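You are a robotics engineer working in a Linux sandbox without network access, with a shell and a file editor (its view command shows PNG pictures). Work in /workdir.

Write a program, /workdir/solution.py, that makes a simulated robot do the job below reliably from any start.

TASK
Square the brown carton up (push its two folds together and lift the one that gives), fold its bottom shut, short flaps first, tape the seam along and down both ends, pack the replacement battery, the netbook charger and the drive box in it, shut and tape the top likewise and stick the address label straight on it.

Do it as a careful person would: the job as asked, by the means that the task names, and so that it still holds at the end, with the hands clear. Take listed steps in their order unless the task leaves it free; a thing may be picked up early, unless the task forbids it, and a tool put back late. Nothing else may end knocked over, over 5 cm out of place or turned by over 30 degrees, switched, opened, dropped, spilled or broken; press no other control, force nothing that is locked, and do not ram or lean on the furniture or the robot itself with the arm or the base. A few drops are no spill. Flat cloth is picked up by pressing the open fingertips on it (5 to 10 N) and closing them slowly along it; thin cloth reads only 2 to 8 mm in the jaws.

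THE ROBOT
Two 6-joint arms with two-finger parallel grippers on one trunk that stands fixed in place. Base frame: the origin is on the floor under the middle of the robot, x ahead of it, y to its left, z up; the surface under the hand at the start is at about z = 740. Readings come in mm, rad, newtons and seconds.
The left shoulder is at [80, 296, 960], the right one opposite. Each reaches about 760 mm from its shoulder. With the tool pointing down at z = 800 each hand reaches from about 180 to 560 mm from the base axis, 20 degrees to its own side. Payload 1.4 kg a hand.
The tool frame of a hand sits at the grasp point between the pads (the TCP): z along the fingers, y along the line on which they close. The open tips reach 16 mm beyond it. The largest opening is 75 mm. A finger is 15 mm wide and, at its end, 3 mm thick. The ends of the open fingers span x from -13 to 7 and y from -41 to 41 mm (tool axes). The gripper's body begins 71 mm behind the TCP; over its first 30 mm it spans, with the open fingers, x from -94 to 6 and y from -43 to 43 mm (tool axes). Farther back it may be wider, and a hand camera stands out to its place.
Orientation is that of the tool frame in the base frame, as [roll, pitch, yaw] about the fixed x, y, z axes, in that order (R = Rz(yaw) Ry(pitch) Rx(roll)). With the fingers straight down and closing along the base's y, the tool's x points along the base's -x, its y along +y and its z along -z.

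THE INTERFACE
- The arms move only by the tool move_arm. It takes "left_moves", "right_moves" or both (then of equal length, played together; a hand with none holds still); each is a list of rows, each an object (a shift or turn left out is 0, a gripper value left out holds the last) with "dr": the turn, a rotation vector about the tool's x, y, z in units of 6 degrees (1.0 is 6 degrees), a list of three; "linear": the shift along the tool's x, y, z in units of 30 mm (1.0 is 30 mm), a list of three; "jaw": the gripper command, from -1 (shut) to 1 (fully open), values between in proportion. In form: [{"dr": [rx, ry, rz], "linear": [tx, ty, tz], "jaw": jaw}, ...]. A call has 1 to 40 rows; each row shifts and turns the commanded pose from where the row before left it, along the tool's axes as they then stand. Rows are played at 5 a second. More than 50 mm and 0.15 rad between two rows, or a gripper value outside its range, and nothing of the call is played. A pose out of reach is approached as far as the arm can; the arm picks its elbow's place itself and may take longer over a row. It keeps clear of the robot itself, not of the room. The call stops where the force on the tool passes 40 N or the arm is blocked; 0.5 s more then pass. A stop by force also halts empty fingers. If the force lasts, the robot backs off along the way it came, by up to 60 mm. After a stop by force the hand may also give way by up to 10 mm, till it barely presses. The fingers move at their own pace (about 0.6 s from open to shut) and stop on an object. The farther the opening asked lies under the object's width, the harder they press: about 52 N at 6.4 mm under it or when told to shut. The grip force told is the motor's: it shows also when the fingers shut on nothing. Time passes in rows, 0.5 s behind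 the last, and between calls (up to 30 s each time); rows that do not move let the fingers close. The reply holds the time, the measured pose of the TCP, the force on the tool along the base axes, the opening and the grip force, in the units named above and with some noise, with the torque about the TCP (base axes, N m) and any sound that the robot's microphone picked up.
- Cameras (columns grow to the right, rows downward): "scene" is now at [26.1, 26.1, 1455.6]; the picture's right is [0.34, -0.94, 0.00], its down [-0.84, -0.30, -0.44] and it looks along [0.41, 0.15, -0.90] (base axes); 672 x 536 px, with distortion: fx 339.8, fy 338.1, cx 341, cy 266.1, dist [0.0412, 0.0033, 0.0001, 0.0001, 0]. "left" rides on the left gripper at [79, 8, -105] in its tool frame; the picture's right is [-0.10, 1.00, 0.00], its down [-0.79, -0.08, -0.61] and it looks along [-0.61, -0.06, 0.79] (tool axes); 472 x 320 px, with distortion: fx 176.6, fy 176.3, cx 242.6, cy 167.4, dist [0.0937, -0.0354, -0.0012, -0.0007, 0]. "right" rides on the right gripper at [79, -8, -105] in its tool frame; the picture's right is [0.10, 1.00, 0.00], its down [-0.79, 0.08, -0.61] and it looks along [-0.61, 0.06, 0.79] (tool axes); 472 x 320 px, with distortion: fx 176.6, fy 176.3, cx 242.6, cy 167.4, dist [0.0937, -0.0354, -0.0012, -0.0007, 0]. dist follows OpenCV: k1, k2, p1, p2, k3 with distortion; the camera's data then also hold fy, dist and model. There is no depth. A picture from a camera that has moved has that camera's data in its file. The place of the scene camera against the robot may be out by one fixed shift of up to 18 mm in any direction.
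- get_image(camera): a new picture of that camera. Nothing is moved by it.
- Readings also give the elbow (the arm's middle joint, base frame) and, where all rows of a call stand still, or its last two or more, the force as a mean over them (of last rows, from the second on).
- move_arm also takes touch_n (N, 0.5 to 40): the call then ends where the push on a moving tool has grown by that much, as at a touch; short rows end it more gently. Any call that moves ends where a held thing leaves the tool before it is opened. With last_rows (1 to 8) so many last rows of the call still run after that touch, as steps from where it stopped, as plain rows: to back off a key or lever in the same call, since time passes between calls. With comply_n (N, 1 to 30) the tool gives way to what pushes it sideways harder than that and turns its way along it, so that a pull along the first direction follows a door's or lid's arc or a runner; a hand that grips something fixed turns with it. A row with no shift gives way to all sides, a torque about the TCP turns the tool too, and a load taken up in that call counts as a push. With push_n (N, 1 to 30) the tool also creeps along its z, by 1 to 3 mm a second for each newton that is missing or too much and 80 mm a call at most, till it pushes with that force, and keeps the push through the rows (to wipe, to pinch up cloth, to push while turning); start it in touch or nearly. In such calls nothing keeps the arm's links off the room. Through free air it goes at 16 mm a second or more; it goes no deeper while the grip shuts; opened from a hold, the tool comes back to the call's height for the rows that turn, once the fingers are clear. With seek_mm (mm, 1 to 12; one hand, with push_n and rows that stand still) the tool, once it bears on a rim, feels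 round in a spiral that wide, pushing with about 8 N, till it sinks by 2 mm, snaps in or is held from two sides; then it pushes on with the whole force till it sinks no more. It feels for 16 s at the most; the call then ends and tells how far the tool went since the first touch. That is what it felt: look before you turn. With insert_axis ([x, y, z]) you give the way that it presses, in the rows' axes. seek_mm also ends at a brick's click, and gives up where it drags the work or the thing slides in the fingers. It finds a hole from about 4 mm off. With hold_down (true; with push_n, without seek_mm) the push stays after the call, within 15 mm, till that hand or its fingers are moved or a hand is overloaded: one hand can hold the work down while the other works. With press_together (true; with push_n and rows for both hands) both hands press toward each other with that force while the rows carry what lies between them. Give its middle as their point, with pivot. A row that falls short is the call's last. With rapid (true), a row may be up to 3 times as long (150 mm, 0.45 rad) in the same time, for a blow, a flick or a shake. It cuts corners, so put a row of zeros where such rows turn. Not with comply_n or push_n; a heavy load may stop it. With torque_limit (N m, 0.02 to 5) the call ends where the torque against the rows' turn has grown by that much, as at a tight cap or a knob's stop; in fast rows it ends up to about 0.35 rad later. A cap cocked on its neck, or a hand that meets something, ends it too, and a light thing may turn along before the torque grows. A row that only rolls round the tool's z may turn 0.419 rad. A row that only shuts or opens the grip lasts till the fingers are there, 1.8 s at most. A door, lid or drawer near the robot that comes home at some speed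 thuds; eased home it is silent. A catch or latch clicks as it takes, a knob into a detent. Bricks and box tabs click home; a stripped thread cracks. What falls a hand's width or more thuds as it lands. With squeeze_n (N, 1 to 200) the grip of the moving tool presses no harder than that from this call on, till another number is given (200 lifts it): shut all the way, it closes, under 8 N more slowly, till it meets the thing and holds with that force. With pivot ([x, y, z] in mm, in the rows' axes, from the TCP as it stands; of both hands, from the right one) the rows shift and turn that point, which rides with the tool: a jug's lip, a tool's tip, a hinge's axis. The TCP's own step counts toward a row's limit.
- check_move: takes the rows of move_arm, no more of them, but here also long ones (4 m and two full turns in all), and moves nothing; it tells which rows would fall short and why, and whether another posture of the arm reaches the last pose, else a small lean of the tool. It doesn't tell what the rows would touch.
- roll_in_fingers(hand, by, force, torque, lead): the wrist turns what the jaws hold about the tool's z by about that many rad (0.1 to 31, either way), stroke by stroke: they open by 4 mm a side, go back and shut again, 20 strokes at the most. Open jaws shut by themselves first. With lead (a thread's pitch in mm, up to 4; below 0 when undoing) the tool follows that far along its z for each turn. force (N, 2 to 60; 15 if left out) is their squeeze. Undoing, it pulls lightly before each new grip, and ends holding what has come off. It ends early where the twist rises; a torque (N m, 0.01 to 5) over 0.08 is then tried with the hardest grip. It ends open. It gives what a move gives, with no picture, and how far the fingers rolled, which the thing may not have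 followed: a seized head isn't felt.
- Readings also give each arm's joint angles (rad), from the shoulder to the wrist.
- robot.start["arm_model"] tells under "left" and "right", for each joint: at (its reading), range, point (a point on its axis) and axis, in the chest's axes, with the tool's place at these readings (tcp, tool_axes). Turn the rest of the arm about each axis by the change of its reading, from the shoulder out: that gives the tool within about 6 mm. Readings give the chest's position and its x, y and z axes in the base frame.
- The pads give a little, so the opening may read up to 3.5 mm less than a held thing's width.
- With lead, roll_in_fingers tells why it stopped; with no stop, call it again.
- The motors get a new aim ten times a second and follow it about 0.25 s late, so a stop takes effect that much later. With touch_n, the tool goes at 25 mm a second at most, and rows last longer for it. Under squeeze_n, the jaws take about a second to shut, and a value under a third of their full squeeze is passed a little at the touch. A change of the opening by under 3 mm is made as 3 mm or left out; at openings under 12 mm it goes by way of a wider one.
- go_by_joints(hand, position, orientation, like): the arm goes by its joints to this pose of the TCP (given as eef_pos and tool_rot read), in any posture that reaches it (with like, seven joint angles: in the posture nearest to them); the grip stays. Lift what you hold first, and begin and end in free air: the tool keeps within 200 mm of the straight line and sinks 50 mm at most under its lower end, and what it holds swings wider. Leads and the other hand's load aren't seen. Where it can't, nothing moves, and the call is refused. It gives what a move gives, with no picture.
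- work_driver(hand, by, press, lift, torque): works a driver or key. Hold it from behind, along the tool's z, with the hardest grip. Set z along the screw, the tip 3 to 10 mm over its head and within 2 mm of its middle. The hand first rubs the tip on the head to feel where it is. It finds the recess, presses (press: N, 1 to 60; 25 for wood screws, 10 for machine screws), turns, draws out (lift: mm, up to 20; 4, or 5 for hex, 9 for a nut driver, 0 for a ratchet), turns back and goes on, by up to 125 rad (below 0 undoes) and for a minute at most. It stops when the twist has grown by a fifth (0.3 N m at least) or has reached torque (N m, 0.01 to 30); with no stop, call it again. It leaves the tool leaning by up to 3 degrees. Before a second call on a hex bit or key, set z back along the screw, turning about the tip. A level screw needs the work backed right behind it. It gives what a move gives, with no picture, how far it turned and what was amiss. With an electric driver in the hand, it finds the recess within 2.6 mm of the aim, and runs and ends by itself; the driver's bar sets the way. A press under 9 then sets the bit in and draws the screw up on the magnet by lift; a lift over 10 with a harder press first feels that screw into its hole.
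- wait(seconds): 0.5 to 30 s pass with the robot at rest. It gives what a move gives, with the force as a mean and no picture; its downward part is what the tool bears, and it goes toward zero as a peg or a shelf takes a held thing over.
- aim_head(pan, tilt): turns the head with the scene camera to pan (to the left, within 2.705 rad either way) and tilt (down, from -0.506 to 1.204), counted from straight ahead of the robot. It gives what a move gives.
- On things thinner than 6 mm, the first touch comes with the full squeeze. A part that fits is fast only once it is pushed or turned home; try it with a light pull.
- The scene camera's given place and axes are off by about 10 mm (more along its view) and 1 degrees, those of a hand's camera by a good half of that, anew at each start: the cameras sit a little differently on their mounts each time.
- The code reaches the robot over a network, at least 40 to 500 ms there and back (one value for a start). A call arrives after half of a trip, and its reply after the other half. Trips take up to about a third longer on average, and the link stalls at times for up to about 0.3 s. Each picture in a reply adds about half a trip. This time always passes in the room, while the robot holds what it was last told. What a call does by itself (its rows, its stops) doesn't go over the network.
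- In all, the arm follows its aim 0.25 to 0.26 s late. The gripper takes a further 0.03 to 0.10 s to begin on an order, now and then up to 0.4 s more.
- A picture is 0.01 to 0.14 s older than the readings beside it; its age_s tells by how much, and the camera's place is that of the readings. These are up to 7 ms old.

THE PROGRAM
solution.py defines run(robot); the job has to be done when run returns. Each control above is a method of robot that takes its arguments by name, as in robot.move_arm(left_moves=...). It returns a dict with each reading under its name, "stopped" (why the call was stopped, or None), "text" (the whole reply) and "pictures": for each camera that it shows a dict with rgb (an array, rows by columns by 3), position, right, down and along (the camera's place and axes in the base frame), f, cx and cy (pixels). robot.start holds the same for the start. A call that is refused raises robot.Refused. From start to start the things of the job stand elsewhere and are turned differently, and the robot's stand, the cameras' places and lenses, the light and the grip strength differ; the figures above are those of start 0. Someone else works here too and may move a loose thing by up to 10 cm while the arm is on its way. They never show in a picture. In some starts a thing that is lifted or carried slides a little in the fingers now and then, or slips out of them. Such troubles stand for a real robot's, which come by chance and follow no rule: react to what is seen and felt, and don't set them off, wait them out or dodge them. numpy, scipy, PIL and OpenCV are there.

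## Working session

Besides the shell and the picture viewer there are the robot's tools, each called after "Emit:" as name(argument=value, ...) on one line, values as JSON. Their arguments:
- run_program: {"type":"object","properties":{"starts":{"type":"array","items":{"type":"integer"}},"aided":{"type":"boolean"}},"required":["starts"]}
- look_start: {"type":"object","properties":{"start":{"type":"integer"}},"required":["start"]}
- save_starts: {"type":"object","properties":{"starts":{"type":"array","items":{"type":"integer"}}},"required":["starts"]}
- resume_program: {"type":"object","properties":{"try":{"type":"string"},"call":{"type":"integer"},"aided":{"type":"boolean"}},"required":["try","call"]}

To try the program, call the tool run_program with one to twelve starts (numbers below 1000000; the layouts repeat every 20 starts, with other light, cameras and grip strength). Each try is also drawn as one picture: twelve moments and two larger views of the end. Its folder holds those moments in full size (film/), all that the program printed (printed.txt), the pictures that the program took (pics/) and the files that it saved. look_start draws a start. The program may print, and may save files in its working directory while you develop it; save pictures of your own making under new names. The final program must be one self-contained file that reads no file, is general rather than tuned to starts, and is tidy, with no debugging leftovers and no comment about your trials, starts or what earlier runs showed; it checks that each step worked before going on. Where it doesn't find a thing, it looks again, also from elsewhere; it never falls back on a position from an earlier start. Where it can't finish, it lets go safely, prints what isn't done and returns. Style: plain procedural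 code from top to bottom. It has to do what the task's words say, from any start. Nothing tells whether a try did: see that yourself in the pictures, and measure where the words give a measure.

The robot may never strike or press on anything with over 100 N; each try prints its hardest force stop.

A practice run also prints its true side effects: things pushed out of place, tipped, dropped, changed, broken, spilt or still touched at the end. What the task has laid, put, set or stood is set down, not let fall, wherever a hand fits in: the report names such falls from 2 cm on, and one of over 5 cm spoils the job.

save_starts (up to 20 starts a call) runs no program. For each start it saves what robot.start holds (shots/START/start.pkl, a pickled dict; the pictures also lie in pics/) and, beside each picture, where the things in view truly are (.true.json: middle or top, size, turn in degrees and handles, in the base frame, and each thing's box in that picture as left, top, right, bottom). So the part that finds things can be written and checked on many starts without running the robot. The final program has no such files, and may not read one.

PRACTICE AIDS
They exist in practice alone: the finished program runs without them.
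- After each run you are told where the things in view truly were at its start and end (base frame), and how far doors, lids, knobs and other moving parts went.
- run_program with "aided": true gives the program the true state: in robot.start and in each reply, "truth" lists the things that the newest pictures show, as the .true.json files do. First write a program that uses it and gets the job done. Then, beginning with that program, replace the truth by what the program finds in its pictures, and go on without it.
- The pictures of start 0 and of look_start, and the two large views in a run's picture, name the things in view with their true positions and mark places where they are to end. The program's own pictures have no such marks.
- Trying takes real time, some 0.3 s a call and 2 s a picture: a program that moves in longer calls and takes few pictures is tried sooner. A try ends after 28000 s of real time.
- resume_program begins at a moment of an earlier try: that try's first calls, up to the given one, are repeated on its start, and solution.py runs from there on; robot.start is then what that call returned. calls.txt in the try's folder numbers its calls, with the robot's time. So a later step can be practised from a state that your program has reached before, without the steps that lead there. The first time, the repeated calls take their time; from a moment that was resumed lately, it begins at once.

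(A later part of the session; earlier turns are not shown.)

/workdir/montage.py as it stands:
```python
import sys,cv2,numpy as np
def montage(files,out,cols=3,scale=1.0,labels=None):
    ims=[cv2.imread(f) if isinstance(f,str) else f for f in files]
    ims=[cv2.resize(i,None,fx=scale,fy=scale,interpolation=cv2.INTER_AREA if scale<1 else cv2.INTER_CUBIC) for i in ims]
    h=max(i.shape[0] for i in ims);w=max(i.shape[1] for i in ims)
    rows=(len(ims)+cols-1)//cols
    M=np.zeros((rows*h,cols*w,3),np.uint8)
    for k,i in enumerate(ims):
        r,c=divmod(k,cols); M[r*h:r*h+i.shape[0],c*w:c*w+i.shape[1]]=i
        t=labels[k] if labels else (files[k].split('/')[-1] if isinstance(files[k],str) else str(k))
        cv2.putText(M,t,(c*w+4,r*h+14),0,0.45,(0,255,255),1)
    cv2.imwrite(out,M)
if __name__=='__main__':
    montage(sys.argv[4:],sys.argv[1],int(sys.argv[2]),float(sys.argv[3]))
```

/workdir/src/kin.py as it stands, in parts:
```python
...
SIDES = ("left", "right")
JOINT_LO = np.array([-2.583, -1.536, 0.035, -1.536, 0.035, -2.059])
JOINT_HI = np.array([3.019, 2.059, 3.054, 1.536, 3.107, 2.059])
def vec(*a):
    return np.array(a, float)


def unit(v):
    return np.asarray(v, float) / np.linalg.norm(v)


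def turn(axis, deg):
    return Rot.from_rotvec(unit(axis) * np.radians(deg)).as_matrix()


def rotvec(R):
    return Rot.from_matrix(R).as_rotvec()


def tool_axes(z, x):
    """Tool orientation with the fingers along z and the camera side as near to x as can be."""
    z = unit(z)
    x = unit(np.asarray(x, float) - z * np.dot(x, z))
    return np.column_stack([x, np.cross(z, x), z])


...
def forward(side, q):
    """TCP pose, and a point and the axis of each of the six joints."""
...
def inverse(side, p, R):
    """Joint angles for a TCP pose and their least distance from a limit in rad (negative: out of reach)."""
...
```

View /workdir/tmp/m.png

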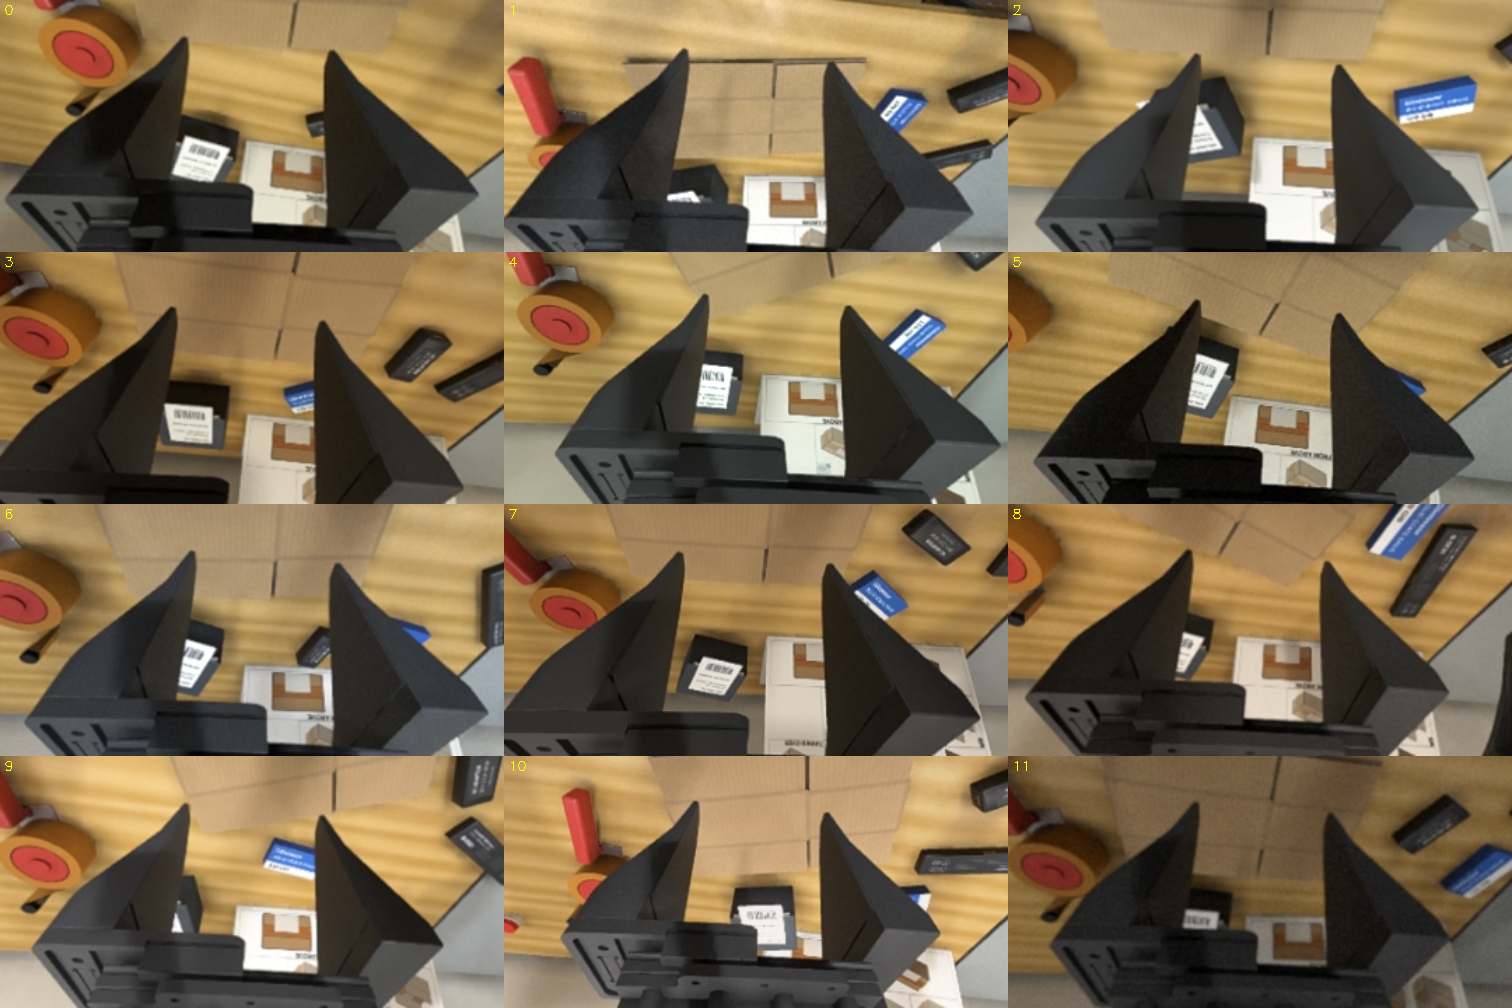

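```bash
cd /workdir; cat > src/motion.py <<'E'

# ---------------------------------------------------------------- moving the soft arms

STICTION = np.radians([0.35, 1.15, 0.95, 1.2, 0.95, 0.9])    # how far a joint's aim must lead it
LAG = vec(0, 0, 0, 1.1, 1.1, 1.1)                            # the wrist trails by this many rows
STIFFNESS = vec(80, 80, 80, 10, 10, 10)                      # N m / rad
FLEX = np.radians([0, 0.03, 0, 0.8, 0.8, 0.8])               # rad / N m, not seen by the readings

bot = SimpleNamespace(robot=None, reply=None, arms={})


class Trouble(Exception):
    """A step of the job did not work."""


def call(name, **args):
    reply = getattr(bot.robot, name)(**args)
    take_readings(reply)
    return reply


def take_readings(reply):
    if "left_eef_pos" not in reply:
        return
    bot.reply = reply
    for arm in bot.arms.values():
        p = np.array(reply[arm.side + "_eef_pos"])
        R = Rot.from_euler("xyz", reply[arm.side + "_tool_rot"]).as_matrix()
        told = np.array(reply[arm.side + "_joint angles"])[[0, 1, 3, 4, 5, 6]]
        solved = inverse(arm.side, p, R)[0]
        arm.q = (told + solved) / 2 if np.abs(told - solved).max() < 0.006 else told
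        arm.width = reply[arm.side + "_gripper_width"]
        arm.force = np.array(reply[arm.side + "_ft_force"])


def connect(robot):
    bot.robot = robot
    bot.arms = {side: SimpleNamespace(side=side, bias=np.zeros(6), drive=np.zeros(6), cal=np.zeros(15),
                                      load=None, push=np.zeros(3), jaw=75.0) for side in SIDES}
    take_readings(robot.start)
    for arm in bot.arms.values():
        arm.aim = forward(arm.side, arm.q)[:2]
        arm.goal = pose_of(arm)
    return bot.arms["left"], bot.arms["right"]


def joint_torques(arm, q, force, at):
    """Torques that a force at a tool point puts on the joints."""
    p, R, pts, axes = forward(arm.side, q)
    return (np.cross(p + R @ at - pts, force) * axes).sum(1) / 1000


def load_torques(arm, q):
    return joint_torques(arm, q, -Z * arm.load[0], arm.load[1]) if arm.load else np.zeros(6)


def flex(arm, q):
    return FLEX * (joint_torques(arm, q, -Z * 9.0, vec(-38, 0, -110)) + load_torques(arm, q))


def true_pose(side, q, cal):
    p, R = forward(side, q + cal[:6])[:2]
    return p + cal[6:9], R


def pose_of(arm):
    """Where the hand truly is."""
    return true_pose(arm.side, arm.q + flex(arm, arm.q), arm.cal)


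def joints_for(arm, p, R):
    """The readings at which the hand truly has this pose, and their distance from the limits."""
    q, margin = inverse(arm.side, p - arm.cal[6:9], R)
    q = q - arm.cal[:6] - flex(arm, q)
    return q, min(margin + 0.1, np.min(q - JOINT_LO), np.min(JOINT_HI - q)) if margin > 0 else margin


def extra_aim(arm, q, push):
    """How far the aim must lie off the joints to bear the load and to push with a force."""
    return (joint_torques(arm, q, push, vec(0, 0, 10)) - load_torques(arm, q)) / STIFFNESS


def aims_for(arm, path, push):
    """Aim poses, one for each pose of the path, that make up for friction, lag and load."""
    qs = np.array([joints_for(arm, p, R)[0] for p, R in path])
    drive, last, aims = arm.drive.copy(), arm.q, []
    speed = np.diff(np.vstack([qs[:1], qs, qs[-1:]]), axis=0)
    for i, q in enumerate(qs):
        moving = np.abs(q - last) > 0.0017
        drive = np.where(moving, np.clip(drive + np.sign(q - last), -1, 1), drive)
        drive = np.where(~moving & (np.abs(drive) < 1) & (drive != arm.drive), np.sign(drive - arm.drive), drive)
        last = np.where(moving, q, last)
        force = arm.push + (push - arm.push) * min(1, (i + 1) / min(4, len(qs)))
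        q = q + arm.bias + drive * STICTION + LAG * (speed[i] + speed[i + 1]) / 2 + extra_aim(arm, q, force)
        q = np.clip(q, JOINT_LO + 0.012, JOINT_HI - 0.012)
        q[2] = max(q[2], 0.36)
        aims.append((forward(arm.side, q)[:2], drive))
    return aims


def row_count(a, b):
    return int(max(1, np.ceil(np.linalg.norm(b[0] - a[0]) / 48), np.ceil(np.linalg.norm(rotvec(a[1].T @ b[1])) / 0.145)))


def blend(a, b, u):
    return a[0] + (b[0] - a[0]) * u, a[1] @ Rot.from_rotvec(rotvec(a[1].T @ b[1]) * u).as_matrix()


def row_between(a, b, jaw):
    return {"linear": (a[1].T @ (b[0] - a[0]) / 30).tolist(),
            "dr": (np.degrees(rotvec(a[1].T @ b[1])) / 6).tolist(), "jaw": float(np.clip(jaw / 37.5 - 1, -1, 1))}


def follow(*moves, learn=True, rest=1, **options):
    """Move hands along paths of true poses, a pose a row. Each move is (arm, path) or (arm, path, push)."""
    n = max(len(m[1]) for m in moves) + rest
    arms = [m[0] for m in moves]
    before = [arm.q for arm in arms]
    plans = []
    for arm, path, *push in moves:
        push = np.array(push[0], float) if push else arm.push
        plans.append(aims_for(arm, list(path) + [path[-1]] * (n - len(path)), push))
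        arm.goal, arm.push = path[-1], push
    steps = [[(arm.aim, arm.drive) for arm in arms]]
    for i in range(n):
        last = steps[-1]
        parts = max(row_count(a[0], plan[i][0]) for a, plan in zip(last, plans))
        for k in range(1, parts + 1):
            steps.append([(blend(a[0], plan[i][0], k / parts), plan[i][1]) for a, plan in zip(last, plans)])
    stopped = None
    for first in range(0, len(steps) - 1, 40):
        part = steps[first:first + 41]
        rows = {arm.side + "_moves": [row_between(a[k][0], b[k][0], arm.jaw) for a, b in zip(part, part[1:])]
                for k, arm in enumerate(arms)}
        reply = call("move_arm", **rows, **options)
        for k, arm in enumerate(arms):
            arm.aim, arm.drive = part[-1][k]
        stopped = reply["stopped"] or next((reply[key] for key in reply if "short" in key), None)
        if stopped:
            for arm in arms:
                arm.aim, arm.drive = forward(arm.side, arm.q)[:2], np.zeros(6)
                arm.goal, arm.bias, arm.push = pose_of(arm), np.zeros(6), np.zeros(3)
            return stopped
    if learn:
        for arm, q0 in zip(arms, before):
            lead = inverse(arm.side, *arm.aim)[0] - arm.q - extra_aim(arm, arm.q, arm.push)
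            slid = (arm.q - q0) * arm.drive > 0.002
            arm.bias = np.where(slid, lead - arm.drive * STICTION, np.clip(arm.bias, lead - STICTION, lead + STICTION))
            arm.bias = np.where(~slid & ((joints_for(arm, *arm.goal)[0] - arm.q) * arm.drive > 0.002),
                                lead - arm.drive * STICTION, arm.bias)
    return None


def eased(n):
    u = np.arange(1, n + 1) / n
    return u * u * (3 - 2 * u) * 0.6 + u * 0.4


def line(a, b, step=20.0):
    """Poses from a to b, about step mm (or step / 300 rad) apart."""
    size = max(np.linalg.norm(b[0] - a[0]), 300 * np.linalg.norm(rotvec(a[1].T @ b[1])))
    return [blend(a, b, u) for u in eased(int(np.ceil(size / step)) + 1)]


def swing(arm, a, b, step=0.07):
    """Poses from a to b with the joints turning evenly."""
    qa, qb = (inverse(arm.side, p - arm.cal[6:9], R)[0] for p, R in (a, b))
    size = max(np.abs(qb - qa).max(), np.linalg.norm(b[0] - a[0]) / 350)
    poses = [forward(arm.side, qa + (qb - qa) * u)[:2] for u in eased(int(np.ceil(size / step)) + 1)]
    return [(p + arm.cal[6:9], R) for p, R in poses]


def miss(arm):
    p, R = pose_of(arm)
    return np.linalg.norm(p - arm.goal[0]) + 60 * np.linalg.norm(rotvec(R.T @ arm.goal[1]))


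def settle(*arms, within=2.0):
    """Correct free hands until they are at their goals."""
    for _ in range(4):
        off = [arm for arm in arms if miss(arm) > within]
        if not off:
            break
        follow(*[(arm, [arm.goal]) for arm in off], rest=2)


def go(arm, p, R=None, step=20.0, push=None, **options):
    path = line(arm.goal, (np.array(p, float), arm.goal[1] if R is None else R), step)
    return follow((arm, path) if push is None else (arm, path, push), **options)


def set_jaw(arm, width, **options):
    arm.jaw = width
    return call("move_arm", **{arm.side + "_moves": [row_between(arm.aim, arm.aim, width)] * 2}, **options)
E
sed -i '1i from types import SimpleNamespace\n' src/kin.py
cat > src/debug.py <<'E'

import pickle
np.set_printoptions(precision=1,suppress=True,linewidth=170)
DBG=SimpleNamespace(T={},n=0,seen=set())
_call=call
def call(name,**args):
    r=_call(name,**args); DBG.n+=1
    for t in r.get('truth') or []: DBG.T[t['name']]=t
    for k in r:
        if k not in DBG.seen and k not in bot.robot.start and 'allow a turn' not in k: print(f'  [{DBG.n}] {k}: {str(r[k])[:230]}')
    if r.get('stopped'): print(f'  [{DBG.n}] STOP',r['stopped'][:200])
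    return r
def snap(cam,tag):
    r=call('get_image',camera=cam); p=r['pictures'][cam]
    cv2.imwrite(tag+'.png',p['rgb'][:,:,::-1])
    pickle.dump(dict(p=p,truth=r.get('truth'),arms={h:dict(vars(a)) for h,a in bot.arms.items()}),open(tag+'.pkl','wb'))
    return p
def show(arm,tag=''):
    p,R=pose_of(arm)
    print(f'#{DBG.n} {tag} {arm.side[0]} p',p,'err',p-arm.goal[0],np.degrees(rotvec(R@arm.goal[1].T)),'F',arm.force,'w',arm.width,'bias',np.degrees(arm.bias))
def carton(tag=''):
    T=DBG.T; c=T['brown carton']
    print(f'#{DBG.n} {tag} carton',c['centre'],c['yaw'],c['tilt'],' '.join('%s:%d'%(''.join(w[0] for w in n.split()[2:]),t['now']) for n,t in sorted(T.items()) if 'now' in t))
DOWN=tool_axes(-Z,-X)
CAL={3:{'left':np.r_[np.radians([0.3,-0.8,0.8,-2.0,0.7,0.3]),-5,3,4,4,2,-1,np.radians([-.1,.2,-.3])],'right':np.r_[np.radians([0.7,-0.3,0.2,0.5,2.0,0.2]),2,0,-4,1,8,9,np.radians([.8,-.6,.2])]}}
def begin(robot,s=3):
    L,R=connect(robot)
    for t in robot.start.get('truth') or []: DBG.T[t['name']]=t
    for a in (L,R):
        a.cal=CAL[s][a.side]; a.goal=pose_of(a)
    return L,R
def cam_pose(h,cam,target,rollrange=range(-180,180,10),lift=0.25,floor=820):
    sg=1 if h=='left' else -1
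    al=unit(vec(-0.61,-0.06*sg,0.79)); dn=unit(vec(-0.79,-0.08*sg,-0.61))
    C=tool_axes(al-lift*dn,dn); best=None
    for a in rollrange:
        d=unit(target-cam)
        W=turn(d,a)@tool_axes(d,Z+0.01*X); R=W@C.T; p=cam-R@vec(79,8*sg,-105)
        m=inverse(h,p,R)[1]
        low=min((p+R@vec(*v))[2] for v in ((0,41,16),(0,-41,16),(-94,43,-71),(-94,-43,-71),(100,0,-105),(-44,80,-100),(-44,-80,-100)))
        sc=min(m,0.3)+min(low-floor,0)/100-abs(a)*1e-4
        if best is None or sc>best[0]: best=(sc,p,R,m,low,a)
    return best
E
cat > mk.sh <<'E'
#!/bin/bash
cat src/kin.py src/motion.py src/debug.py "$@" > solution.py
E
cat > exp/e5.py <<'E'
def run(robot):
    L,R=begin(robot)
    follow((L,line(L.goal,(vec(300,450,1000),DOWN))),(R,line(R.goal,(vec(330,-300,950),DOWN))))
    show(L);show(R)
    P=[(vec(450,-300,880),tool_axes(vec(1,0,-1),-X)),(vec(330,-300,950),DOWN),(vec(500,-150,900),tool_axes(vec(1,0.5,-.2),-Z)),(vec(330,-300,950),DOWN),(vec(330,-300,850),DOWN)]
    for p in P:
        follow((R,swing(R,R.goal,p))); show(R,'m'); n=DBG.n; settle(R); show(R,' s%d'%(DBG.n-n))
    for v in (X,-X,Y,-Y,Z,-Z):
        go(R,R.goal[0]+v*10); show(R,'step')
    R.jaw=0
    for p,Rr in ((vec(260,-300,756),DOWN),(vec(300,-320,752),tool_axes(vec(1,1,-1.2),Z+X*0.1-Y*0.1)@turn(Z,90))):
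        print(joints_for(R,p,Rr))
        follow((R,swing(R,R.goal,(p+Z*30,Rr)))); settle(R); go(R,p+Z*6); settle(R); show(R,'above')
        for dz in (3,0,-3,-6): go(R,p+Z*dz,learn=False); show(R,'dz%d'%dz)
        for f in (5,10,15): go(R,p,push=-Z*f,learn=False,rest=4); show(R,'f%d'%f); print(bot.reply['right_ft_torque'])
        go(R,p+Z*100,push=np.zeros(3))
E
./mk.sh exp/e5.py
```

```text
(no output)
```

Emit:
run_program(starts=[3], aided=true)

```text
start 3: the program ran to its end; ended at 100 s after 57 calls; force stops 0; side effects: none; picture: runs/007_start3/film.png
truly, at the start (base frame, mm): brown carton middle [420.0, -30.0, 742.0], turned -90.0 degrees; replacement battery middle [490.0, 289.0, 749.0], turned -27.0 degrees; brown carton inside top [380.0, -30.0, 813.0], turned -90.0 degrees; netbook charger middle [488.0, 151.0, 754.0], turned -9.0 degrees; drive box middle [614.0, 28.0, 751.0], turned 123.0 degrees; address label middle [650.0, -190.0, 815.0], turned -90.0 degrees; brown carton back bottom flap middle [339.0, -170.0, 751.0], turned to 0.0 degrees (shut 90.0, open 0.0); brown carton front bottom flap middle [339.0, -30.0, 742.0], turned to 0.0 degrees (shut 90.0, open 0.0); brown carton back wall middle [420.0, -170.0, 751.0], turned to 178.0 degrees (shut 90.0, open 0.0); brown carton left bottom flap middle [343.0, 10.0, 748.0], turned to 0.0 degrees (shut 90.0, open 0.0); brown carton left wall middle [420.0, 10.0, 748.0], turned to 2.0 degrees (shut 90.0, open 0.0); brown carton back top flap middle [501.0, -170.0, 751.0], turned to 0.0 degrees (shut 90.0, open 0.0); brown carton front top flap middle [501.0, -30.0, 742.0], turned to 0.0 degrees (shut 90.0, open 0.0); brown carton left top flap middle [497.0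, 10.0, 748.0], turned to 0.0 degrees (shut 90.0, open 0.0); red tape gun middle [464.0, -406.0, 769.0], turned 10.0 degrees; label feeder middle [676.0, -190.0, 777.0], turned -90.0 degrees
truly, at the end (base frame, mm): brown carton middle [420.0, -30.0, 742.0], turned -90.0 degrees; replacement battery middle [490.0, 289.0, 749.0], turned -27.0 degrees; brown carton inside top [380.0, -30.0, 813.0], turned -90.0 degrees; netbook charger middle [488.0, 151.0, 754.0], turned -9.0 degrees; drive box middle [614.0, 28.0, 751.0], turned 123.0 degrees; address label middle [650.0, -190.0, 815.0], turned -90.0 degrees; brown carton right bottom flap middle [343.0, -210.0, 744.0], turned to -0.0 degrees (shut 90.0, open 0.0); brown carton back bottom flap middle [339.0, -170.0, 751.0], turned to 0.0 degrees (shut 90.0, open 0.0); brown carton right wall middle [420.0, -210.0, 744.0], turned to 2.0 degrees (shut 90.0, open 0.0); brown carton back wall middle [420.0, -170.0, 751.0], turned to 178.0 degrees (shut 90.0, open 0.0); red tape gun middle [464.0, -406.0, 769.0], turned 10.0 degrees; brown carton right top flap middle [497.0, -210.0, 744.0], turned to -0.0 degrees (shut 90.0, open 0.0); brown carton back top flap middle [501.0, -170.0, 751.0], turned to 0.0 degrees (shut 90.0, open 0.0); brown carton front bottom flap middle [339.0, -30.0, 742.0], turned to 0.0 degrees (shut 90.0, open 0.0); brown carton left bottom flap middle [343.0, 10.0, 748.0], turned to 0.0 degrees (shut 90.0, open 0.0); brown carton left wall middle [420.0, 10.0, 748.0], turned to 2.0 degrees (shut 90.0, open 0.0)
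truly, parts that move: brown carton back bottom flap turns from 90 (shut) to 0 (open) degrees: 0 at the start, 0 to 0 on the way, 0 at the end; brown carton front bottom flap turns from 90 (shut) to 0 (open) degrees: 0 at the start, 0 to 0 on the way, 0 at the end; brown carton back wall turns from 90 (shut) to 0 (open) degrees: 178 at the start, 178 to 178 on the way, 178 at the end; brown carton left bottom flap turns from 90 (shut) to 0 (open) degrees: 0 at the start, 0 to 0 on the way, 0 at the end; brown carton left wall turns from 90 (shut) to 0 (open) degrees: 2 at the start, 2 to 2 on the way, 2 at the end; brown carton back top flap turns from 90 (shut) to 0 (open) degrees: 0 at the start, 0 to 0 on the way, 0 at the end; brown carton front top flap turns from 90 (shut) to 0 (open) degrees: 0 at the start, 0 to 0 on the way, 0 at the end; brown carton left top flap turns from 90 (shut) to 0 (open) degrees: 0 at the start, 0 to 0 on the way, 0 at the end
 0.07, 0.0]
(array([-0.6,  0.5,  3. , -0.6,  0.7, -2.6]), np.float64(-0.5524442466025032))
  [46] right hand out of reach, approached as far as the arm can: row 1 (row 1: the arm would meet the robot's body; short by 24.0 mm and 0.07 rad)
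  [47] right hand out of reach, approached as far as the arm can: row 1 (row 1: the arm would meet the robot's body; short by 16.0 mm and 0.052 rad)
  [48] right hand out of reach, approached as far as the arm can: row 1 (row 1: the arm would meet the robot's body; short by 17.0 mm and 0.052 rad)
  [49] right hand out of reach, approached as far as the arm can: row 1 (row 1: the arm would meet the robot's body; short by 18.0 mm and 0.052 rad)
#49 above r p [ 295.2 -329.7  749.9] err [-4.8 -9.7 -8.1] [ 17.2  14.1 -20.7] F [-4.3 -0.2 12.3] w 0.0 bias [2.1 7.  3.7 4.4 4.4 1.1]
  [50] right hand out of reach, approached as far as the arm can: row 1 (row 1: the arm would meet the robot's body; short by 12.0 mm and 0.035 rad)
#50 dz3 r p [ 295.2 -329.7  749.9] err [-4.8 -9.7 -5.1] [ 17.2  14.1 -20.7] F [-4.2 -2.  12.2] w 0.0 bias [2.1 7.  3.7 4.4 4.4 1.1]
#51 dz0 r p [ 295.3 -330.1  749.9] err [ -4.7 -10.1  -2.1] [ 17.2  14.1 -20.9] F [-5.6 -1.2 11.5] w 0.0 bias [2.1 7.  3.7 4.4 4.4 1.1]
#52 dz-3 r p [ 295.4 -329.6  749.9] err [-4.6 -9.6  0.9] [ 17.2  14.1 -20.8] F [-5.5 -2.  10.4] w 0.0 bias [2.1 7.  3.7 4.4 4.4 1.1]
#53 dz-6 r p [ 295.4 -329.6  749.9] err [-4.6 -9.6  3.9] [ 17.2  14.1 -20.8] F [-5.8 -3.1  9.8] w 0.0 bias [2.1 7.  3.7 4.4 4.4 1.1]
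  [54] left_mean force: [-1.51, -0.95, -0.97]
  [54] right_mean force: [0.58, -0.18, -2.3]
#54 f5 r p [ 291.7 -329.1  749.9] err [-8.3 -9.1 -2.1] [ 16.4  16.1 -20.8] F [ 1.4 -0.5 -2.2] w 0.0 bias [2.1 7.  3.7 4.4 4.4 1.1]
[0.02, -0.14, 0.0]
  [55] right hand out of reach, approached as far as the arm can: row 2 (row 2: the arm would meet the robot's body; short by 4.0 mm and 0.017 rad)
#55 f10 r p [ 291.4 -328.9  749.7] err [-8.6 -8.9 -2.3] [ 16.4  16.2 -20.7] F [-0.2  0.3  3. ] w 0.0 bias [2.1 7.  3.7 4.4 4.4 1.1]
[-0.03, -0.15, 0.01]
  [56] right hand out of reach, approached as far as the arm can: row 1 (row 1: the arm would meet the robot's body; short by 4.0 mm and 0.017 rad)
#56 f15 r p [ 291.4 -328.9  749.7] err [-8.6 -8.9 -2.3] [ 16.4  16.2 -20.7] F [-0.5  0.6  3. ] w 0.0 bias [2.1 7.  3.7 4.4 4.4 1.1]
[0.02, -0.16, -0.05]
  [57] right hand out of reach, approached as far as the arm can: row 2 (row 2: joint 6 at its end (1 is at the shoulder); short by 27.0 mm and 0.087 rad)
```

```bash
cd /workdir; cat > last.sh <<'E'
#!/bin/bash
ls -d runs/* | tail -1
E
chmod +x last.sh; head -24 $(./last.sh)/printed.txt
```

```text
#1  l p [299.1 449.3 999.7] err [-0.9 -0.7 -0.3] [-0.1  0.6 -0.4] F [-5.  -3.2 -3.3] w 74.9 bias [-0.2  0.   0.  -0.5  0.   0.2]
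#1  r p [ 329.  -301.1  947.5] err [-1.  -1.1 -2.5] [0.3 0.2 0.4] F [-2.2  0.7 -2.5] w 74.9 bias [0.3 0.  0.  0.  0.3 0.7]
#2 m r p [ 449.6 -298.2  878.1] err [-0.4  1.8 -1.9] [ 0.3  0.1 -0.7] F [ 5.9 -0.7 -0.2] w 74.9 bias [-0.1 -0.2 -0.3  0.4 -0.3 -0.3]
#5  s3 r p [ 450.8 -299.4  880.9] err [0.8 0.6 0.9] [ 0.1 -0.1 -0.2] F [-0.8 -0.4 -2.8] w 74.9 bias [-0.1 -0.2 -0.4  0.1 -0.1 -0.3]
#6 m r p [ 327.1 -300.7  951.9] err [-2.9 -0.7  1.9] [0.3 0.5 0.4] F [-5.2  0.2 -1.6] w 74.9 bias [ 0.2 -0.  -0.2 -0.8  0.2  0.3]
#10  s4 r p [ 329.  -300.5  951.4] err [-1.  -0.5  1.4] [0.1 0.3 0.1] F [-5.5  0.2 -2.2] w 74.9 bias [ 0.  -0.1 -0.1 -0.3  0.1  0.3]
#11 m r p [ 499.3 -147.9  901.6] err [-0.7  2.1  1.6] [ 1.3  0.2 -0.1] F [1.  0.1 2. ] w 74.9 bias [-0.1 -0.1 -0.2  0.3  0.2  0.3]
#14  s3 r p [ 500.7 -150.4  899.8] err [ 0.7 -0.4 -0.2] [ 0.1  0.1 -0.6] F [ 0.6 -1.3  2.8] w 74.9 bias [ 0.  -0.1 -0.1  0.  -0.4  0.1]
#15 m r p [ 325.9 -298.7  949.3] err [-4.1  1.3 -0.7] [0.4 1.  1.1] F [ 0.8  0.6 -3.3] w 74.9 bias [-0.2 -0.1 -0.4 -0.7 -0.   0.1]
#17  s2 r p [ 329.8 -299.5  949.9] err [-0.2  0.5 -0.1] [ 0.2  0.1 -0. ] F [5.9 0.2 1.6] w 74.9 bias [-0.2 -0.2  0.  -0.1  0.1 -0.1]
#18 m r p [ 332.6 -302.4  851. ] err [ 2.6 -2.4  1. ] [-0.3 -0.8  0.2] F [1.7 0.6 2.1] w 74.9 bias [ 0.   0.2 -0.   0.5 -0.2  0.3]
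#22  s4 r p [ 331.3 -300.8  851.1] err [ 1.3 -0.8  1.1] [-0.3 -0.3 -0. ] F [ 4.4  1.2 -0.6] w 74.9 bias [-0.3 -0.3  0.  -0.1 -0.2 -0.2]
#23 step r p [ 338.2 -300.   851.3] err [-1.8  0.   1.3] [ 0.3 -0.   0.3] F [-5.6  0.9 -0.2] w 74.9 bias [-0.2  0.2 -0.3 -0.3  0.1  0.2]
#24 step r p [ 331.9 -299.5  849.1] err [ 1.9  0.5 -0.9] [-0.2 -0.2 -0.2] F [ 5.7 -0.9 -0.7] w 74.9 bias [-0.3 -0.1 -0.1  0.  -0.  -0.1]
#25 step r p [ 326.7 -290.1  849.4] err [-3.3 -0.1 -0.6] [ 0.1  0.6 -0.6] F [ 6.2 -1.1 -1.6] w 74.9 bias [-0.2 -0.1 -0.4 -0.3  0.1 -0.6]
#26 step r p [ 330.9 -302.3  849.5] err [ 0.9 -2.3 -0.5] [-0.2 -0.4  0.7] F [-0.7  1.1 -3.3] w 74.9 bias [-0.   0.  -0.6  0.2 -0.2  0.2]
#27 step r p [ 328.3 -298.2  861.6] err [-1.7  1.8  1.6] [ 0.1  0.5 -0.5] F [-0.2 -1.  -3.7] w 74.9 bias [-0.2  0.1 -0.3 -0.6 -0.1 -0.4]
#28 step r p [ 334.6 -301.3  850.7] err [ 4.6 -1.3  0.7] [-0.1 -0.8  0.3] F [0.2 0.7 1.8] w 74.9 bias [-0.1 -0.   0.2 -0.2 -0.2 -0. ]
(array([-0. ,  0.3,  2.5,  0.3,  1.5, -0. ]), np.float64(0.5793143526528195))
#31 above r p [ 259.5 -300.3  762.4] err [-0.5 -0.3  0.4] [0.2 0.  0.3] F [ 4.6 -0.1 -2.9] w 0.0 bias [-0.   0.2 -0.3  0.2  0.1  0.2]
#32 dz3 r p [ 259.7 -299.5  757.6] err [-0.3  0.5 -1.4] [-0.   0.2 -0.2] F [ 0.6 -1.3  2.2] w 0.0 bias [-0.   0.2 -0.3  0.2  0.1  0.2]
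#33 dz0 r p [ 259.7 -301.1  754.8] err [-0.3 -1.1 -1.2] [-0.3 -0.  -0.3] F [ 0.9 -0.2  3.2] w 0.0 bias [-0.   0.2 -0.3  0.2  0.1  0.2]
#34 dz-3 r p [ 258.9 -300.6  752.9] err [-1.1 -0.6 -0.1] [-0.   0.3 -0.3] F [1.7 0.3 2.8] w 0.0 bias [-0.   0.2 -0.3  0.2  0.1  0.2]
#35 dz-6 r p [ 258.6 -299.7  752.2] err [-1.4  0.3  2.2] [0.1 0.3 0.1] F [ 0.3 -0.6  8.9] w 0.0 bias [-0.   0.2 -0.3  0.2  0.1  0.2]
```

```bash
cd /workdir; sed -n 25,40p $(./last.sh)/printed.txt | cut -c1-220
```

```text
  [36] left_mean force: [-2.24, -1.45, -1.12]
  [36] right_mean force: [-0.86, 0.17, -3.46]
#36 f5 r p [ 259.9 -300.3  754.5] err [-0.1 -0.3 -1.5] [-0.2  0.   0.3] F [-1.8  0.  -3. ] w 0.0 bias [-0.   0.2 -0.3  0.2  0.1  0.2]
[0.08, -0.04, -0.06]
#37 f10 r p [ 260.4 -300.2  754.2] err [ 0.4 -0.2 -1.8] [-0.  -0.  -0.5] F [-2.  -0.7 -0.3] w 0.0 bias [-0.   0.2 -0.3  0.2  0.1  0.2]
[-0.01, 0.0, 0.05]
#38 f15 r p [ 263.1 -299.8  753.7] err [ 3.1  0.2 -2.3] [-0.  -0.7  0.4] F [-2.5 -0.7  2.2] w 0.0 bias [-0.   0.2 -0.3  0.2  0.1  0.2]
[0.0, 0.07, 0.0]
(array([-0.6,  0.5,  3. , -0.6,  0.7, -2.6]), np.float64(-0.5524442466025032))
  [46] right hand out of reach, approached as far as the arm can: row 1 (row 1: the arm would meet the robot's body; short by 24.0 mm and 0.07 rad)
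  [47] right hand out of reach, approached as far as the arm can: row 1 (row 1: the arm would meet the robot's body; short by 16.0 mm and 0.052 rad)
  [48] right hand out of reach, approached as far as the arm can: row 1 (row 1: the arm would meet the robot's body; short by 17.0 mm and 0.052 rad)
  [49] right hand out of reach, approached as far as the arm can: row 1 (row 1: the arm would meet the robot's body; short by 18.0 mm and 0.052 rad)
#49 above r p [ 295.2 -329.7  749.9] err [-4.8 -9.7 -8.1] [ 17.2  14.1 -20.7] F [-4.3 -0.2 12.3] w 0.0 bias [2.1 7.  3.7 4.4 4.4 1.1]
  [50] right hand out of reach, approached as far as the arm can: row 1 (row 1: the arm would meet the robot's body; short by 12.0 mm and 0.035 rad)
#50 dz3 r p [ 295.2 -329.7  749.9] err [-4.8 -9.7 -5.1] [ 17.2  14.1 -20.7] F [-4.2 -2.  12.2] w 0.0 bias [2.1 7.  3.7 4.4 4.4 1.1]
```

```bash
cd /workdir
sed -i 's/if "short" in key/if "out of reach" in key/' src/motion.py
sed -i "s/and 'allow a turn' not in k:/and 'allow a turn' not in k and 'mean' not in k:/" src/debug.py
cat > exp/e6.py <<'E'
def run(robot):
    L,R=begin(robot)
    follow((L,line(L.goal,(vec(300,400,950),DOWN))),(R,line(R.goal,(vec(330,-330,950),DOWN))))
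    call('aim_head',pan=0,tilt=1.0); snap('scene','s0'); carton()
    L.jaw=R.jaw=0
    RL=turn(X,-25)@DOWN; RR=turn(X,25)@DOWN
    pl=vec(405,80+18,756); pr=vec(420,-280-18,756)
    follow((L,line(L.goal,(pl+Z*40,RL))),(R,line(R.goal,(pr+Z*40,RR)))); settle(L,R)
    follow((L,line(L.goal,(pl,RL),8)),(R,line(R.goal,(pr,RR),8))); show(L);show(R)
    snap('right','r0'); snap('scene','s1')
    for d in (8,14,20,26):
        follow((L,line(L.goal,(pl-Y*min(d,14),RL),3)),(R,line(R.goal,(pr+Y*d,RR),3)),learn=False); show(L);show(R); carton('push%d'%d)
    A=vec(420,-140,743); off=R.goal[0]-(A-Y*140+Z*6)
    for th in (6,10,16,24,35,50,65,80,90,100):
        t=np.radians(th); r=140 if th<40 else 140-(th-35)*0.3
        p=A+r*vec(0,-np.cos(t),np.sin(t))+off
        go(R,p,turn(X,25+th*0.3)@DOWN,step=5,learn=False); carton('th%d'%th); 
        if th in(16,50,90,100): show(R); show(L); snap('scene','s_th%d'%th)
    go(R,R.goal[0]+vec(0,-80,40),learn=False); carton('off'); call('wait',seconds=3); carton('later'); snap('scene','s_end');snap('right','r_end')
E
./mk.sh exp/e6.py
```

```text
(no output)
```

Emit:
run_program(starts=[3], aided=true)

```text
start 3: the program ran to its end; ended at 48 s after 33 calls; force stops 0; side effects: spares carton left is still touched; picture: runs/008_start3/film.png
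truly, at the start (base frame, mm): brown carton middle [420.0, -30.0, 742.0], turned -90.0 degrees; replacement battery middle [490.0, 289.0, 749.0], turned -27.0 degrees; brown carton inside top [380.0, -30.0, 813.0], turned -90.0 degrees; netbook charger middle [488.0, 151.0, 754.0], turned -9.0 degrees; drive box middle [614.0, 28.0, 751.0], turned 123.0 degrees; address label middle [650.0, -190.0, 815.0], turned -90.0 degrees; brown carton back bottom flap middle [339.0, -170.0, 751.0], turned to 0.0 degrees (shut 90.0, open 0.0); brown carton front bottom flap middle [339.0, -30.0, 742.0], turned to 0.0 degrees (shut 90.0, open 0.0); brown carton back wall middle [420.0, -170.0, 751.0], turned to 178.0 degrees (shut 90.0, open 0.0); brown carton left bottom flap middle [343.0, 10.0, 748.0], turned to 0.0 degrees (shut 90.0, open 0.0); brown carton left wall middle [420.0, 10.0, 748.0], turned to 2.0 degrees (shut 90.0, open 0.0); brown carton back top flap middle [501.0, -170.0, 751.0], turned to 0.0 degrees (shut 90.0, open 0.0); brown carton front top flap middle [501.0, -30.0, 742.0], turned to 0.0 degrees (shut 90.0, open 0.0); brown carton left top flap middle [497.0, 10.0, 748.0], turned to 0.0 degrees (shut 90.0, open 0.0); red tape gun middle [464.0, -406.0, 769.0], turned 10.0 degrees; label feeder middle [676.0, -190.0, 777.0], turned -90.0 degrees
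truly, at the end (base frame, mm): brown carton middle [455.0, -6.0, 769.0], turned -70.0 degrees; replacement battery middle [490.0, 289.0, 749.0], turned -27.0 degrees; brown carton inside top [410.0, -6.0, 837.0], turned -70.0 degrees; netbook charger middle [486.0, 158.0, 754.0], turned -2.0 degrees; drive box middle [614.0, 28.0, 751.0], turned 123.0 degrees; address label middle [650.0, -190.0, 815.0], turned -90.0 degrees; brown carton left wall middle [441.0, 32.0, 766.0], turned to 2.0 degrees (shut 90.0, open 0.0); brown carton left bottom flap middle [368.0, 5.0, 763.0], turned to -0.4 degrees (shut 90.0, open 0.0); brown carton left top flap middle [513.0, 59.0, 769.0], turned to 0.0 degrees (shut 90.0, open 0.0); brown carton front bottom flap middle [379.0, -35.0, 766.0], turned to 0.9 degrees (shut 90.0, open 0.0); brown carton front top flap middle [531.0, 22.0, 772.0], turned to 0.0 degrees (shut 90.0, open 0.0); brown carton right wall middle [515.0, -171.0, 811.0], turned to 2.0 degrees (shut 90.0, open 0.0); brown carton right bottom flap middle [442.0, -198.0, 808.0], turned to -0.0 degrees (shut 90.0, open 0.0); red tape gun middle [464.0, -406.0, 769.0], turned 10.0 degrees; brown carton right top flap middle [587.0, -144.0, 814.0], turned to 1.0 degrees (shut 90.0, open 0.0); brown carton back wall middle [500.0, -133.0, 808.0], turned to 178.0 degrees (shut 90.0, open 0.0)
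truly, parts that move: brown carton back bottom flap turns from 90 (shut) to 0 (open) degrees: 0 at the start, 0 to 0 on the way, 0 at the end; brown carton front bottom flap turns from 90 (shut) to 0 (open) degrees: 0 at the start, 0 to 0.9 on the way, 0.9 at the end; brown carton back wall turns from 90 (shut) to 0 (open) degrees: 178 at the start, 178 to 178 on the way, 178 at the end; brown carton left bottom flap turns from 90 (shut) to 0 (open) degrees: 0 at the start, -0.4 to 0 on the way, -0.4 at the end; brown carton left wall turns from 90 (shut) to 0 (open) degrees: 2 at the start, 2 to 2 on the way, 2 at the end; brown carton back top flap turns from 90 (shut) to 0 (open) degrees: 0 at the start, 0 to 0 on the way, 0 at the end; brown carton front top flap turns from 90 (shut) to 0 (open) degrees: 0 at the start, 0 to 0.1 on the way, 0 at the end; brown carton left top flap turns from 90 (shut) to 0 (open) degrees: 0 at the start, 0 to 0 on the way, 0 at the end
:2
#18 th16 carton [420.0, -28.0, 751.0] -90.0 3 bbf:0 btf:0 bw:178 fbf:0 ftf:0 lbf:0 ltf:0 lw:2 rbf:0 rw:2
#18  r p [ 418.1 -284.3  778.3] err [ -1.9 -17.7 -10.3] [-4.5  0.2  1.3] F [-0.2 -5.  -4.6] w 0.0 bias [ 0.   0.3 -0.2  0.8  0.1 -0.7]
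#18  l p [407.9  90.4 759.6] err [2.9 6.4 3.6] [0.3 0.3 0.5] F [1.5 4.2 8.3] w 0.0 bias [ 0.   0.5 -0.5  0.6  0.  -0.1]
  [19] taken: 
#20 th24 carton [421.0, -27.0, 756.0] -90.0 6 bbf:0 btf:0 bw:178 fbf:0 ftf:0 lbf:0 ltf:0 lw:2 rbf:0 rw:2
#21 th35 carton [421.0, -26.0, 763.0] -90.0 10 bbf:0 btf:0 bw:178 fbf:0 ftf:0 lbf:0 ltf:0 lw:2 rbf:0 rw:2
#22 th50 carton [423.0, -24.0, 769.0] -89.0 13 bbf:0 btf:0 bw:178 fbf:0 ftf:0 lbf:0 ltf:0 lw:2 rbf:0 rw:2
#22  r p [ 425.6 -272.   836.7] err [  5.6 -52.9 -17.1] [-11.   -2.3  -0.6] F [  4.8 -16.    1.3] w 0.0 bias [ 0.   0.3 -0.2  0.8  0.1 -0.7]
#22  l p [408.   90.5 759.5] err [3.  6.5 3.5] [0.3 0.3 0.5] F [1.2 5.5 8.2] w 0.0 bias [ 0.   0.5 -0.5  0.6  0.  -0.1]
  [23] taken: 
#24 th65 carton [431.0, -22.0, 772.0] -85.0 15 bbf:0 btf:0 bw:178 fbf:0 ftf:0 lbf:0 ltf:0 lw:2 rbf:0 rw:2
#25 th80 carton [442.0, -16.0, 772.0] -78.0 15 bbf:0 btf:0 bw:178 fbf:0 ftf:0 lbf:0 ltf:0 lw:2 rbf:0 rw:2
#26 th90 carton [450.0, -10.0, 773.0] -73.0 15 bbf:0 btf:0 bw:178 fbf:0 ftf:0 lbf:0 ltf:0 lw:2 rbf:0 rw:2
#26  r p [ 509.4 -239.3  848. ] err [  89.4 -107.3  -25.5] [-20.7 -19.8  -9.8] F [  9.2 -25.5   5.7] w 0.0 bias [ 0.   0.3 -0.2  0.8  0.1 -0.7]
#26  l p [406.6  97.9 759.8] err [ 1.6 13.9  3.8] [1.1 1.3 1.4] F [ 1.6  9.  11.5] w 0.0 bias [ 0.   0.5 -0.5  0.6  0.  -0.1]
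  [27] taken: 
  [28] stops so far: 1
  [28] stopped in row 7 (right hand): the arm was blocked (hand on something outside); the commanded pose is now the measured one
  [28] STOP stopped in row 7 (right hand): the arm was blocked (hand on something outside); the commanded pose is now the measured one
#28 th100 carton [459.0, -2.0, 778.0] -67.0 18 bbf:0 btf:0 bw:178 fbf:0 ftf:0 lbf:0 ltf:0 lw:2 rbf:0 rw:2
#28  r p [ 543.  -229.7  862.2] err [0. 0. 0.] [0. 0. 0.] F [ 0.5 -1.2 -0.6] w 0.0 bias [0. 0. 0. 0. 0. 0.]
#28  l p [406.3 101.5 760.3] err [ 1.3 17.5  4.3] [1.5 1.7 1.7] F [0.3 2.2 2. ] w 0.0 bias [ 0.   0.5 -0.5  0.6  0.  -0.1]
  [29] taken: 
  [30] stops so far: 1
#30 off carton [455.0, -6.0, 768.0] -70.0 13 bbf:0 btf:0 bw:178 fbf:0 ftf:0 lbf:0 ltf:0 lw:2 rbf:0 rw:2
  [31] stops so far: 1
#31 later carton [455.0, -6.0, 769.0] -70.0 13 bbf:0 btf:0 bw:178 fbf:0 ftf:0 lbf:0 ltf:0 lw:2 rbf:0 rw:2
  [32] taken: 
  [33] taken:
```

```bash
cd /workdir; d=$(./last.sh); head -18 $d/printed.txt | cut -c1-200;  python3 montage.py tmp/m.png 3 0.8 $d/s1.png $d/r0.png $d/s_th16.png $d/s_th50.png $d/s_th100.png $d/s_end.png
```

```text
  [3] taken: 
#3  carton [420.0, -30.0, 742.0] -90.0 0 bbf:0 btf:0 bw:178 fbf:0 ftf:0 lbf:0 ltf:0 lw:2
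#9  l p [408.1  97.1 759.2] err [ 3.1 -0.9  3.2] [-0.6 -1.1 -0.1] F [-0.9  0.8  4.3] w 0.0 bias [ 0.   0.5 -0.5  0.6  0.  -0.1]
#9  r p [ 423.  -297.7  757.8] err [3.  0.3 1.8] [ 0.1 -0.5 -0.8] F [0.3 0.1 2.8] w 0.0 bias [ 0.   0.3 -0.2  0.8  0.1 -0.7]
  [10] taken: 
  [11] taken: 
#12  l p [407.3  94.3 759.5] err [2.3 4.3 3.5] [0.3 0.3 0.6] F [-3.9  3.3  4.2] w 0.0 bias [ 0.   0.5 -0.5  0.6  0.  -0.1]
#12  r p [ 420.4 -290.6  756.4] err [ 0.4 -0.6  0.4] [ 0.  -0.1  0.3] F [ 2.9 -1.2 -0.4] w 0.0 bias [ 0.   0.3 -0.2  0.8  0.1 -0.7]
#12 push8 carton [420.0, -30.0, 742.0] -90.0 0 bbf:0 btf:0 bw:178 fbf:0 ftf:0 lbf:0 ltf:0 lw:2 rbf:0 rw:2
#13  l p [408.7  90.1 759.9] err [3.7 6.1 3.9] [0.3 0.2 0.5] F [-6.6  6.   5.5] w 0.0 bias [ 0.   0.5 -0.5  0.6  0.  -0.1]
#13  r p [ 419.2 -286.7  754.2] err [-0.8 -2.7 -1.8] [-0.6  0.2  0.4] F [ 5.9 -3.1 -1. ] w 0.0 bias [ 0.   0.3 -0.2  0.8  0.1 -0.7]
#13 push14 carton [420.0, -28.0, 742.0] -90.0 0 bbf:0 btf:0 bw:178 fbf:0 ftf:0 lbf:0 ltf:0 lw:2 rbf:0 rw:2
#14  l p [408.1  90.3 759.7] err [3.1 6.3 3.7] [0.3 0.3 0.5] F [2.  3.7 7.9] w 0.0 bias [ 0.   0.5 -0.5  0.6  0.  -0.1]
#14  r p [ 418.8 -285.6  752.7] err [-1.2 -7.6 -3.3] [-0.7  0.1  0.2] F [ 3.7 -5.  -1. ] w 0.0 bias [ 0.   0.3 -0.2  0.8  0.1 -0.7]
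#14 push20 carton [420.0, -28.0, 743.0] -90.0 1 bbf:0 btf:0 bw:178 fbf:0 ftf:0 lbf:0 ltf:0 lw:2 rbf:0 rw:2
#15  l p [408.1  90.3 759.7] err [3.1 6.3 3.7] [0.3 0.3 0.5] F [1.8 4.4 8. ] w 0.0 bias [ 0.   0.5 -0.5  0.6  0.  -0.1]
#15  r p [ 419.4 -284.8  752.9] err [ -0.6 -12.8  -3.1] [-1.5  0.1  0.2] F [ 6.7 -6.2 -0.8] w 0.0 bias [ 0.   0.3 -0.2  0.8  0.1 -0.7]
#15 push26 carton [420.0, -28.0, 743.0] -90.0 1 bbf:0 btf:0 bw:178 fbf:0 ftf:0 lbf:0 ltf:0 lw:2 rbf:0 rw:2
```

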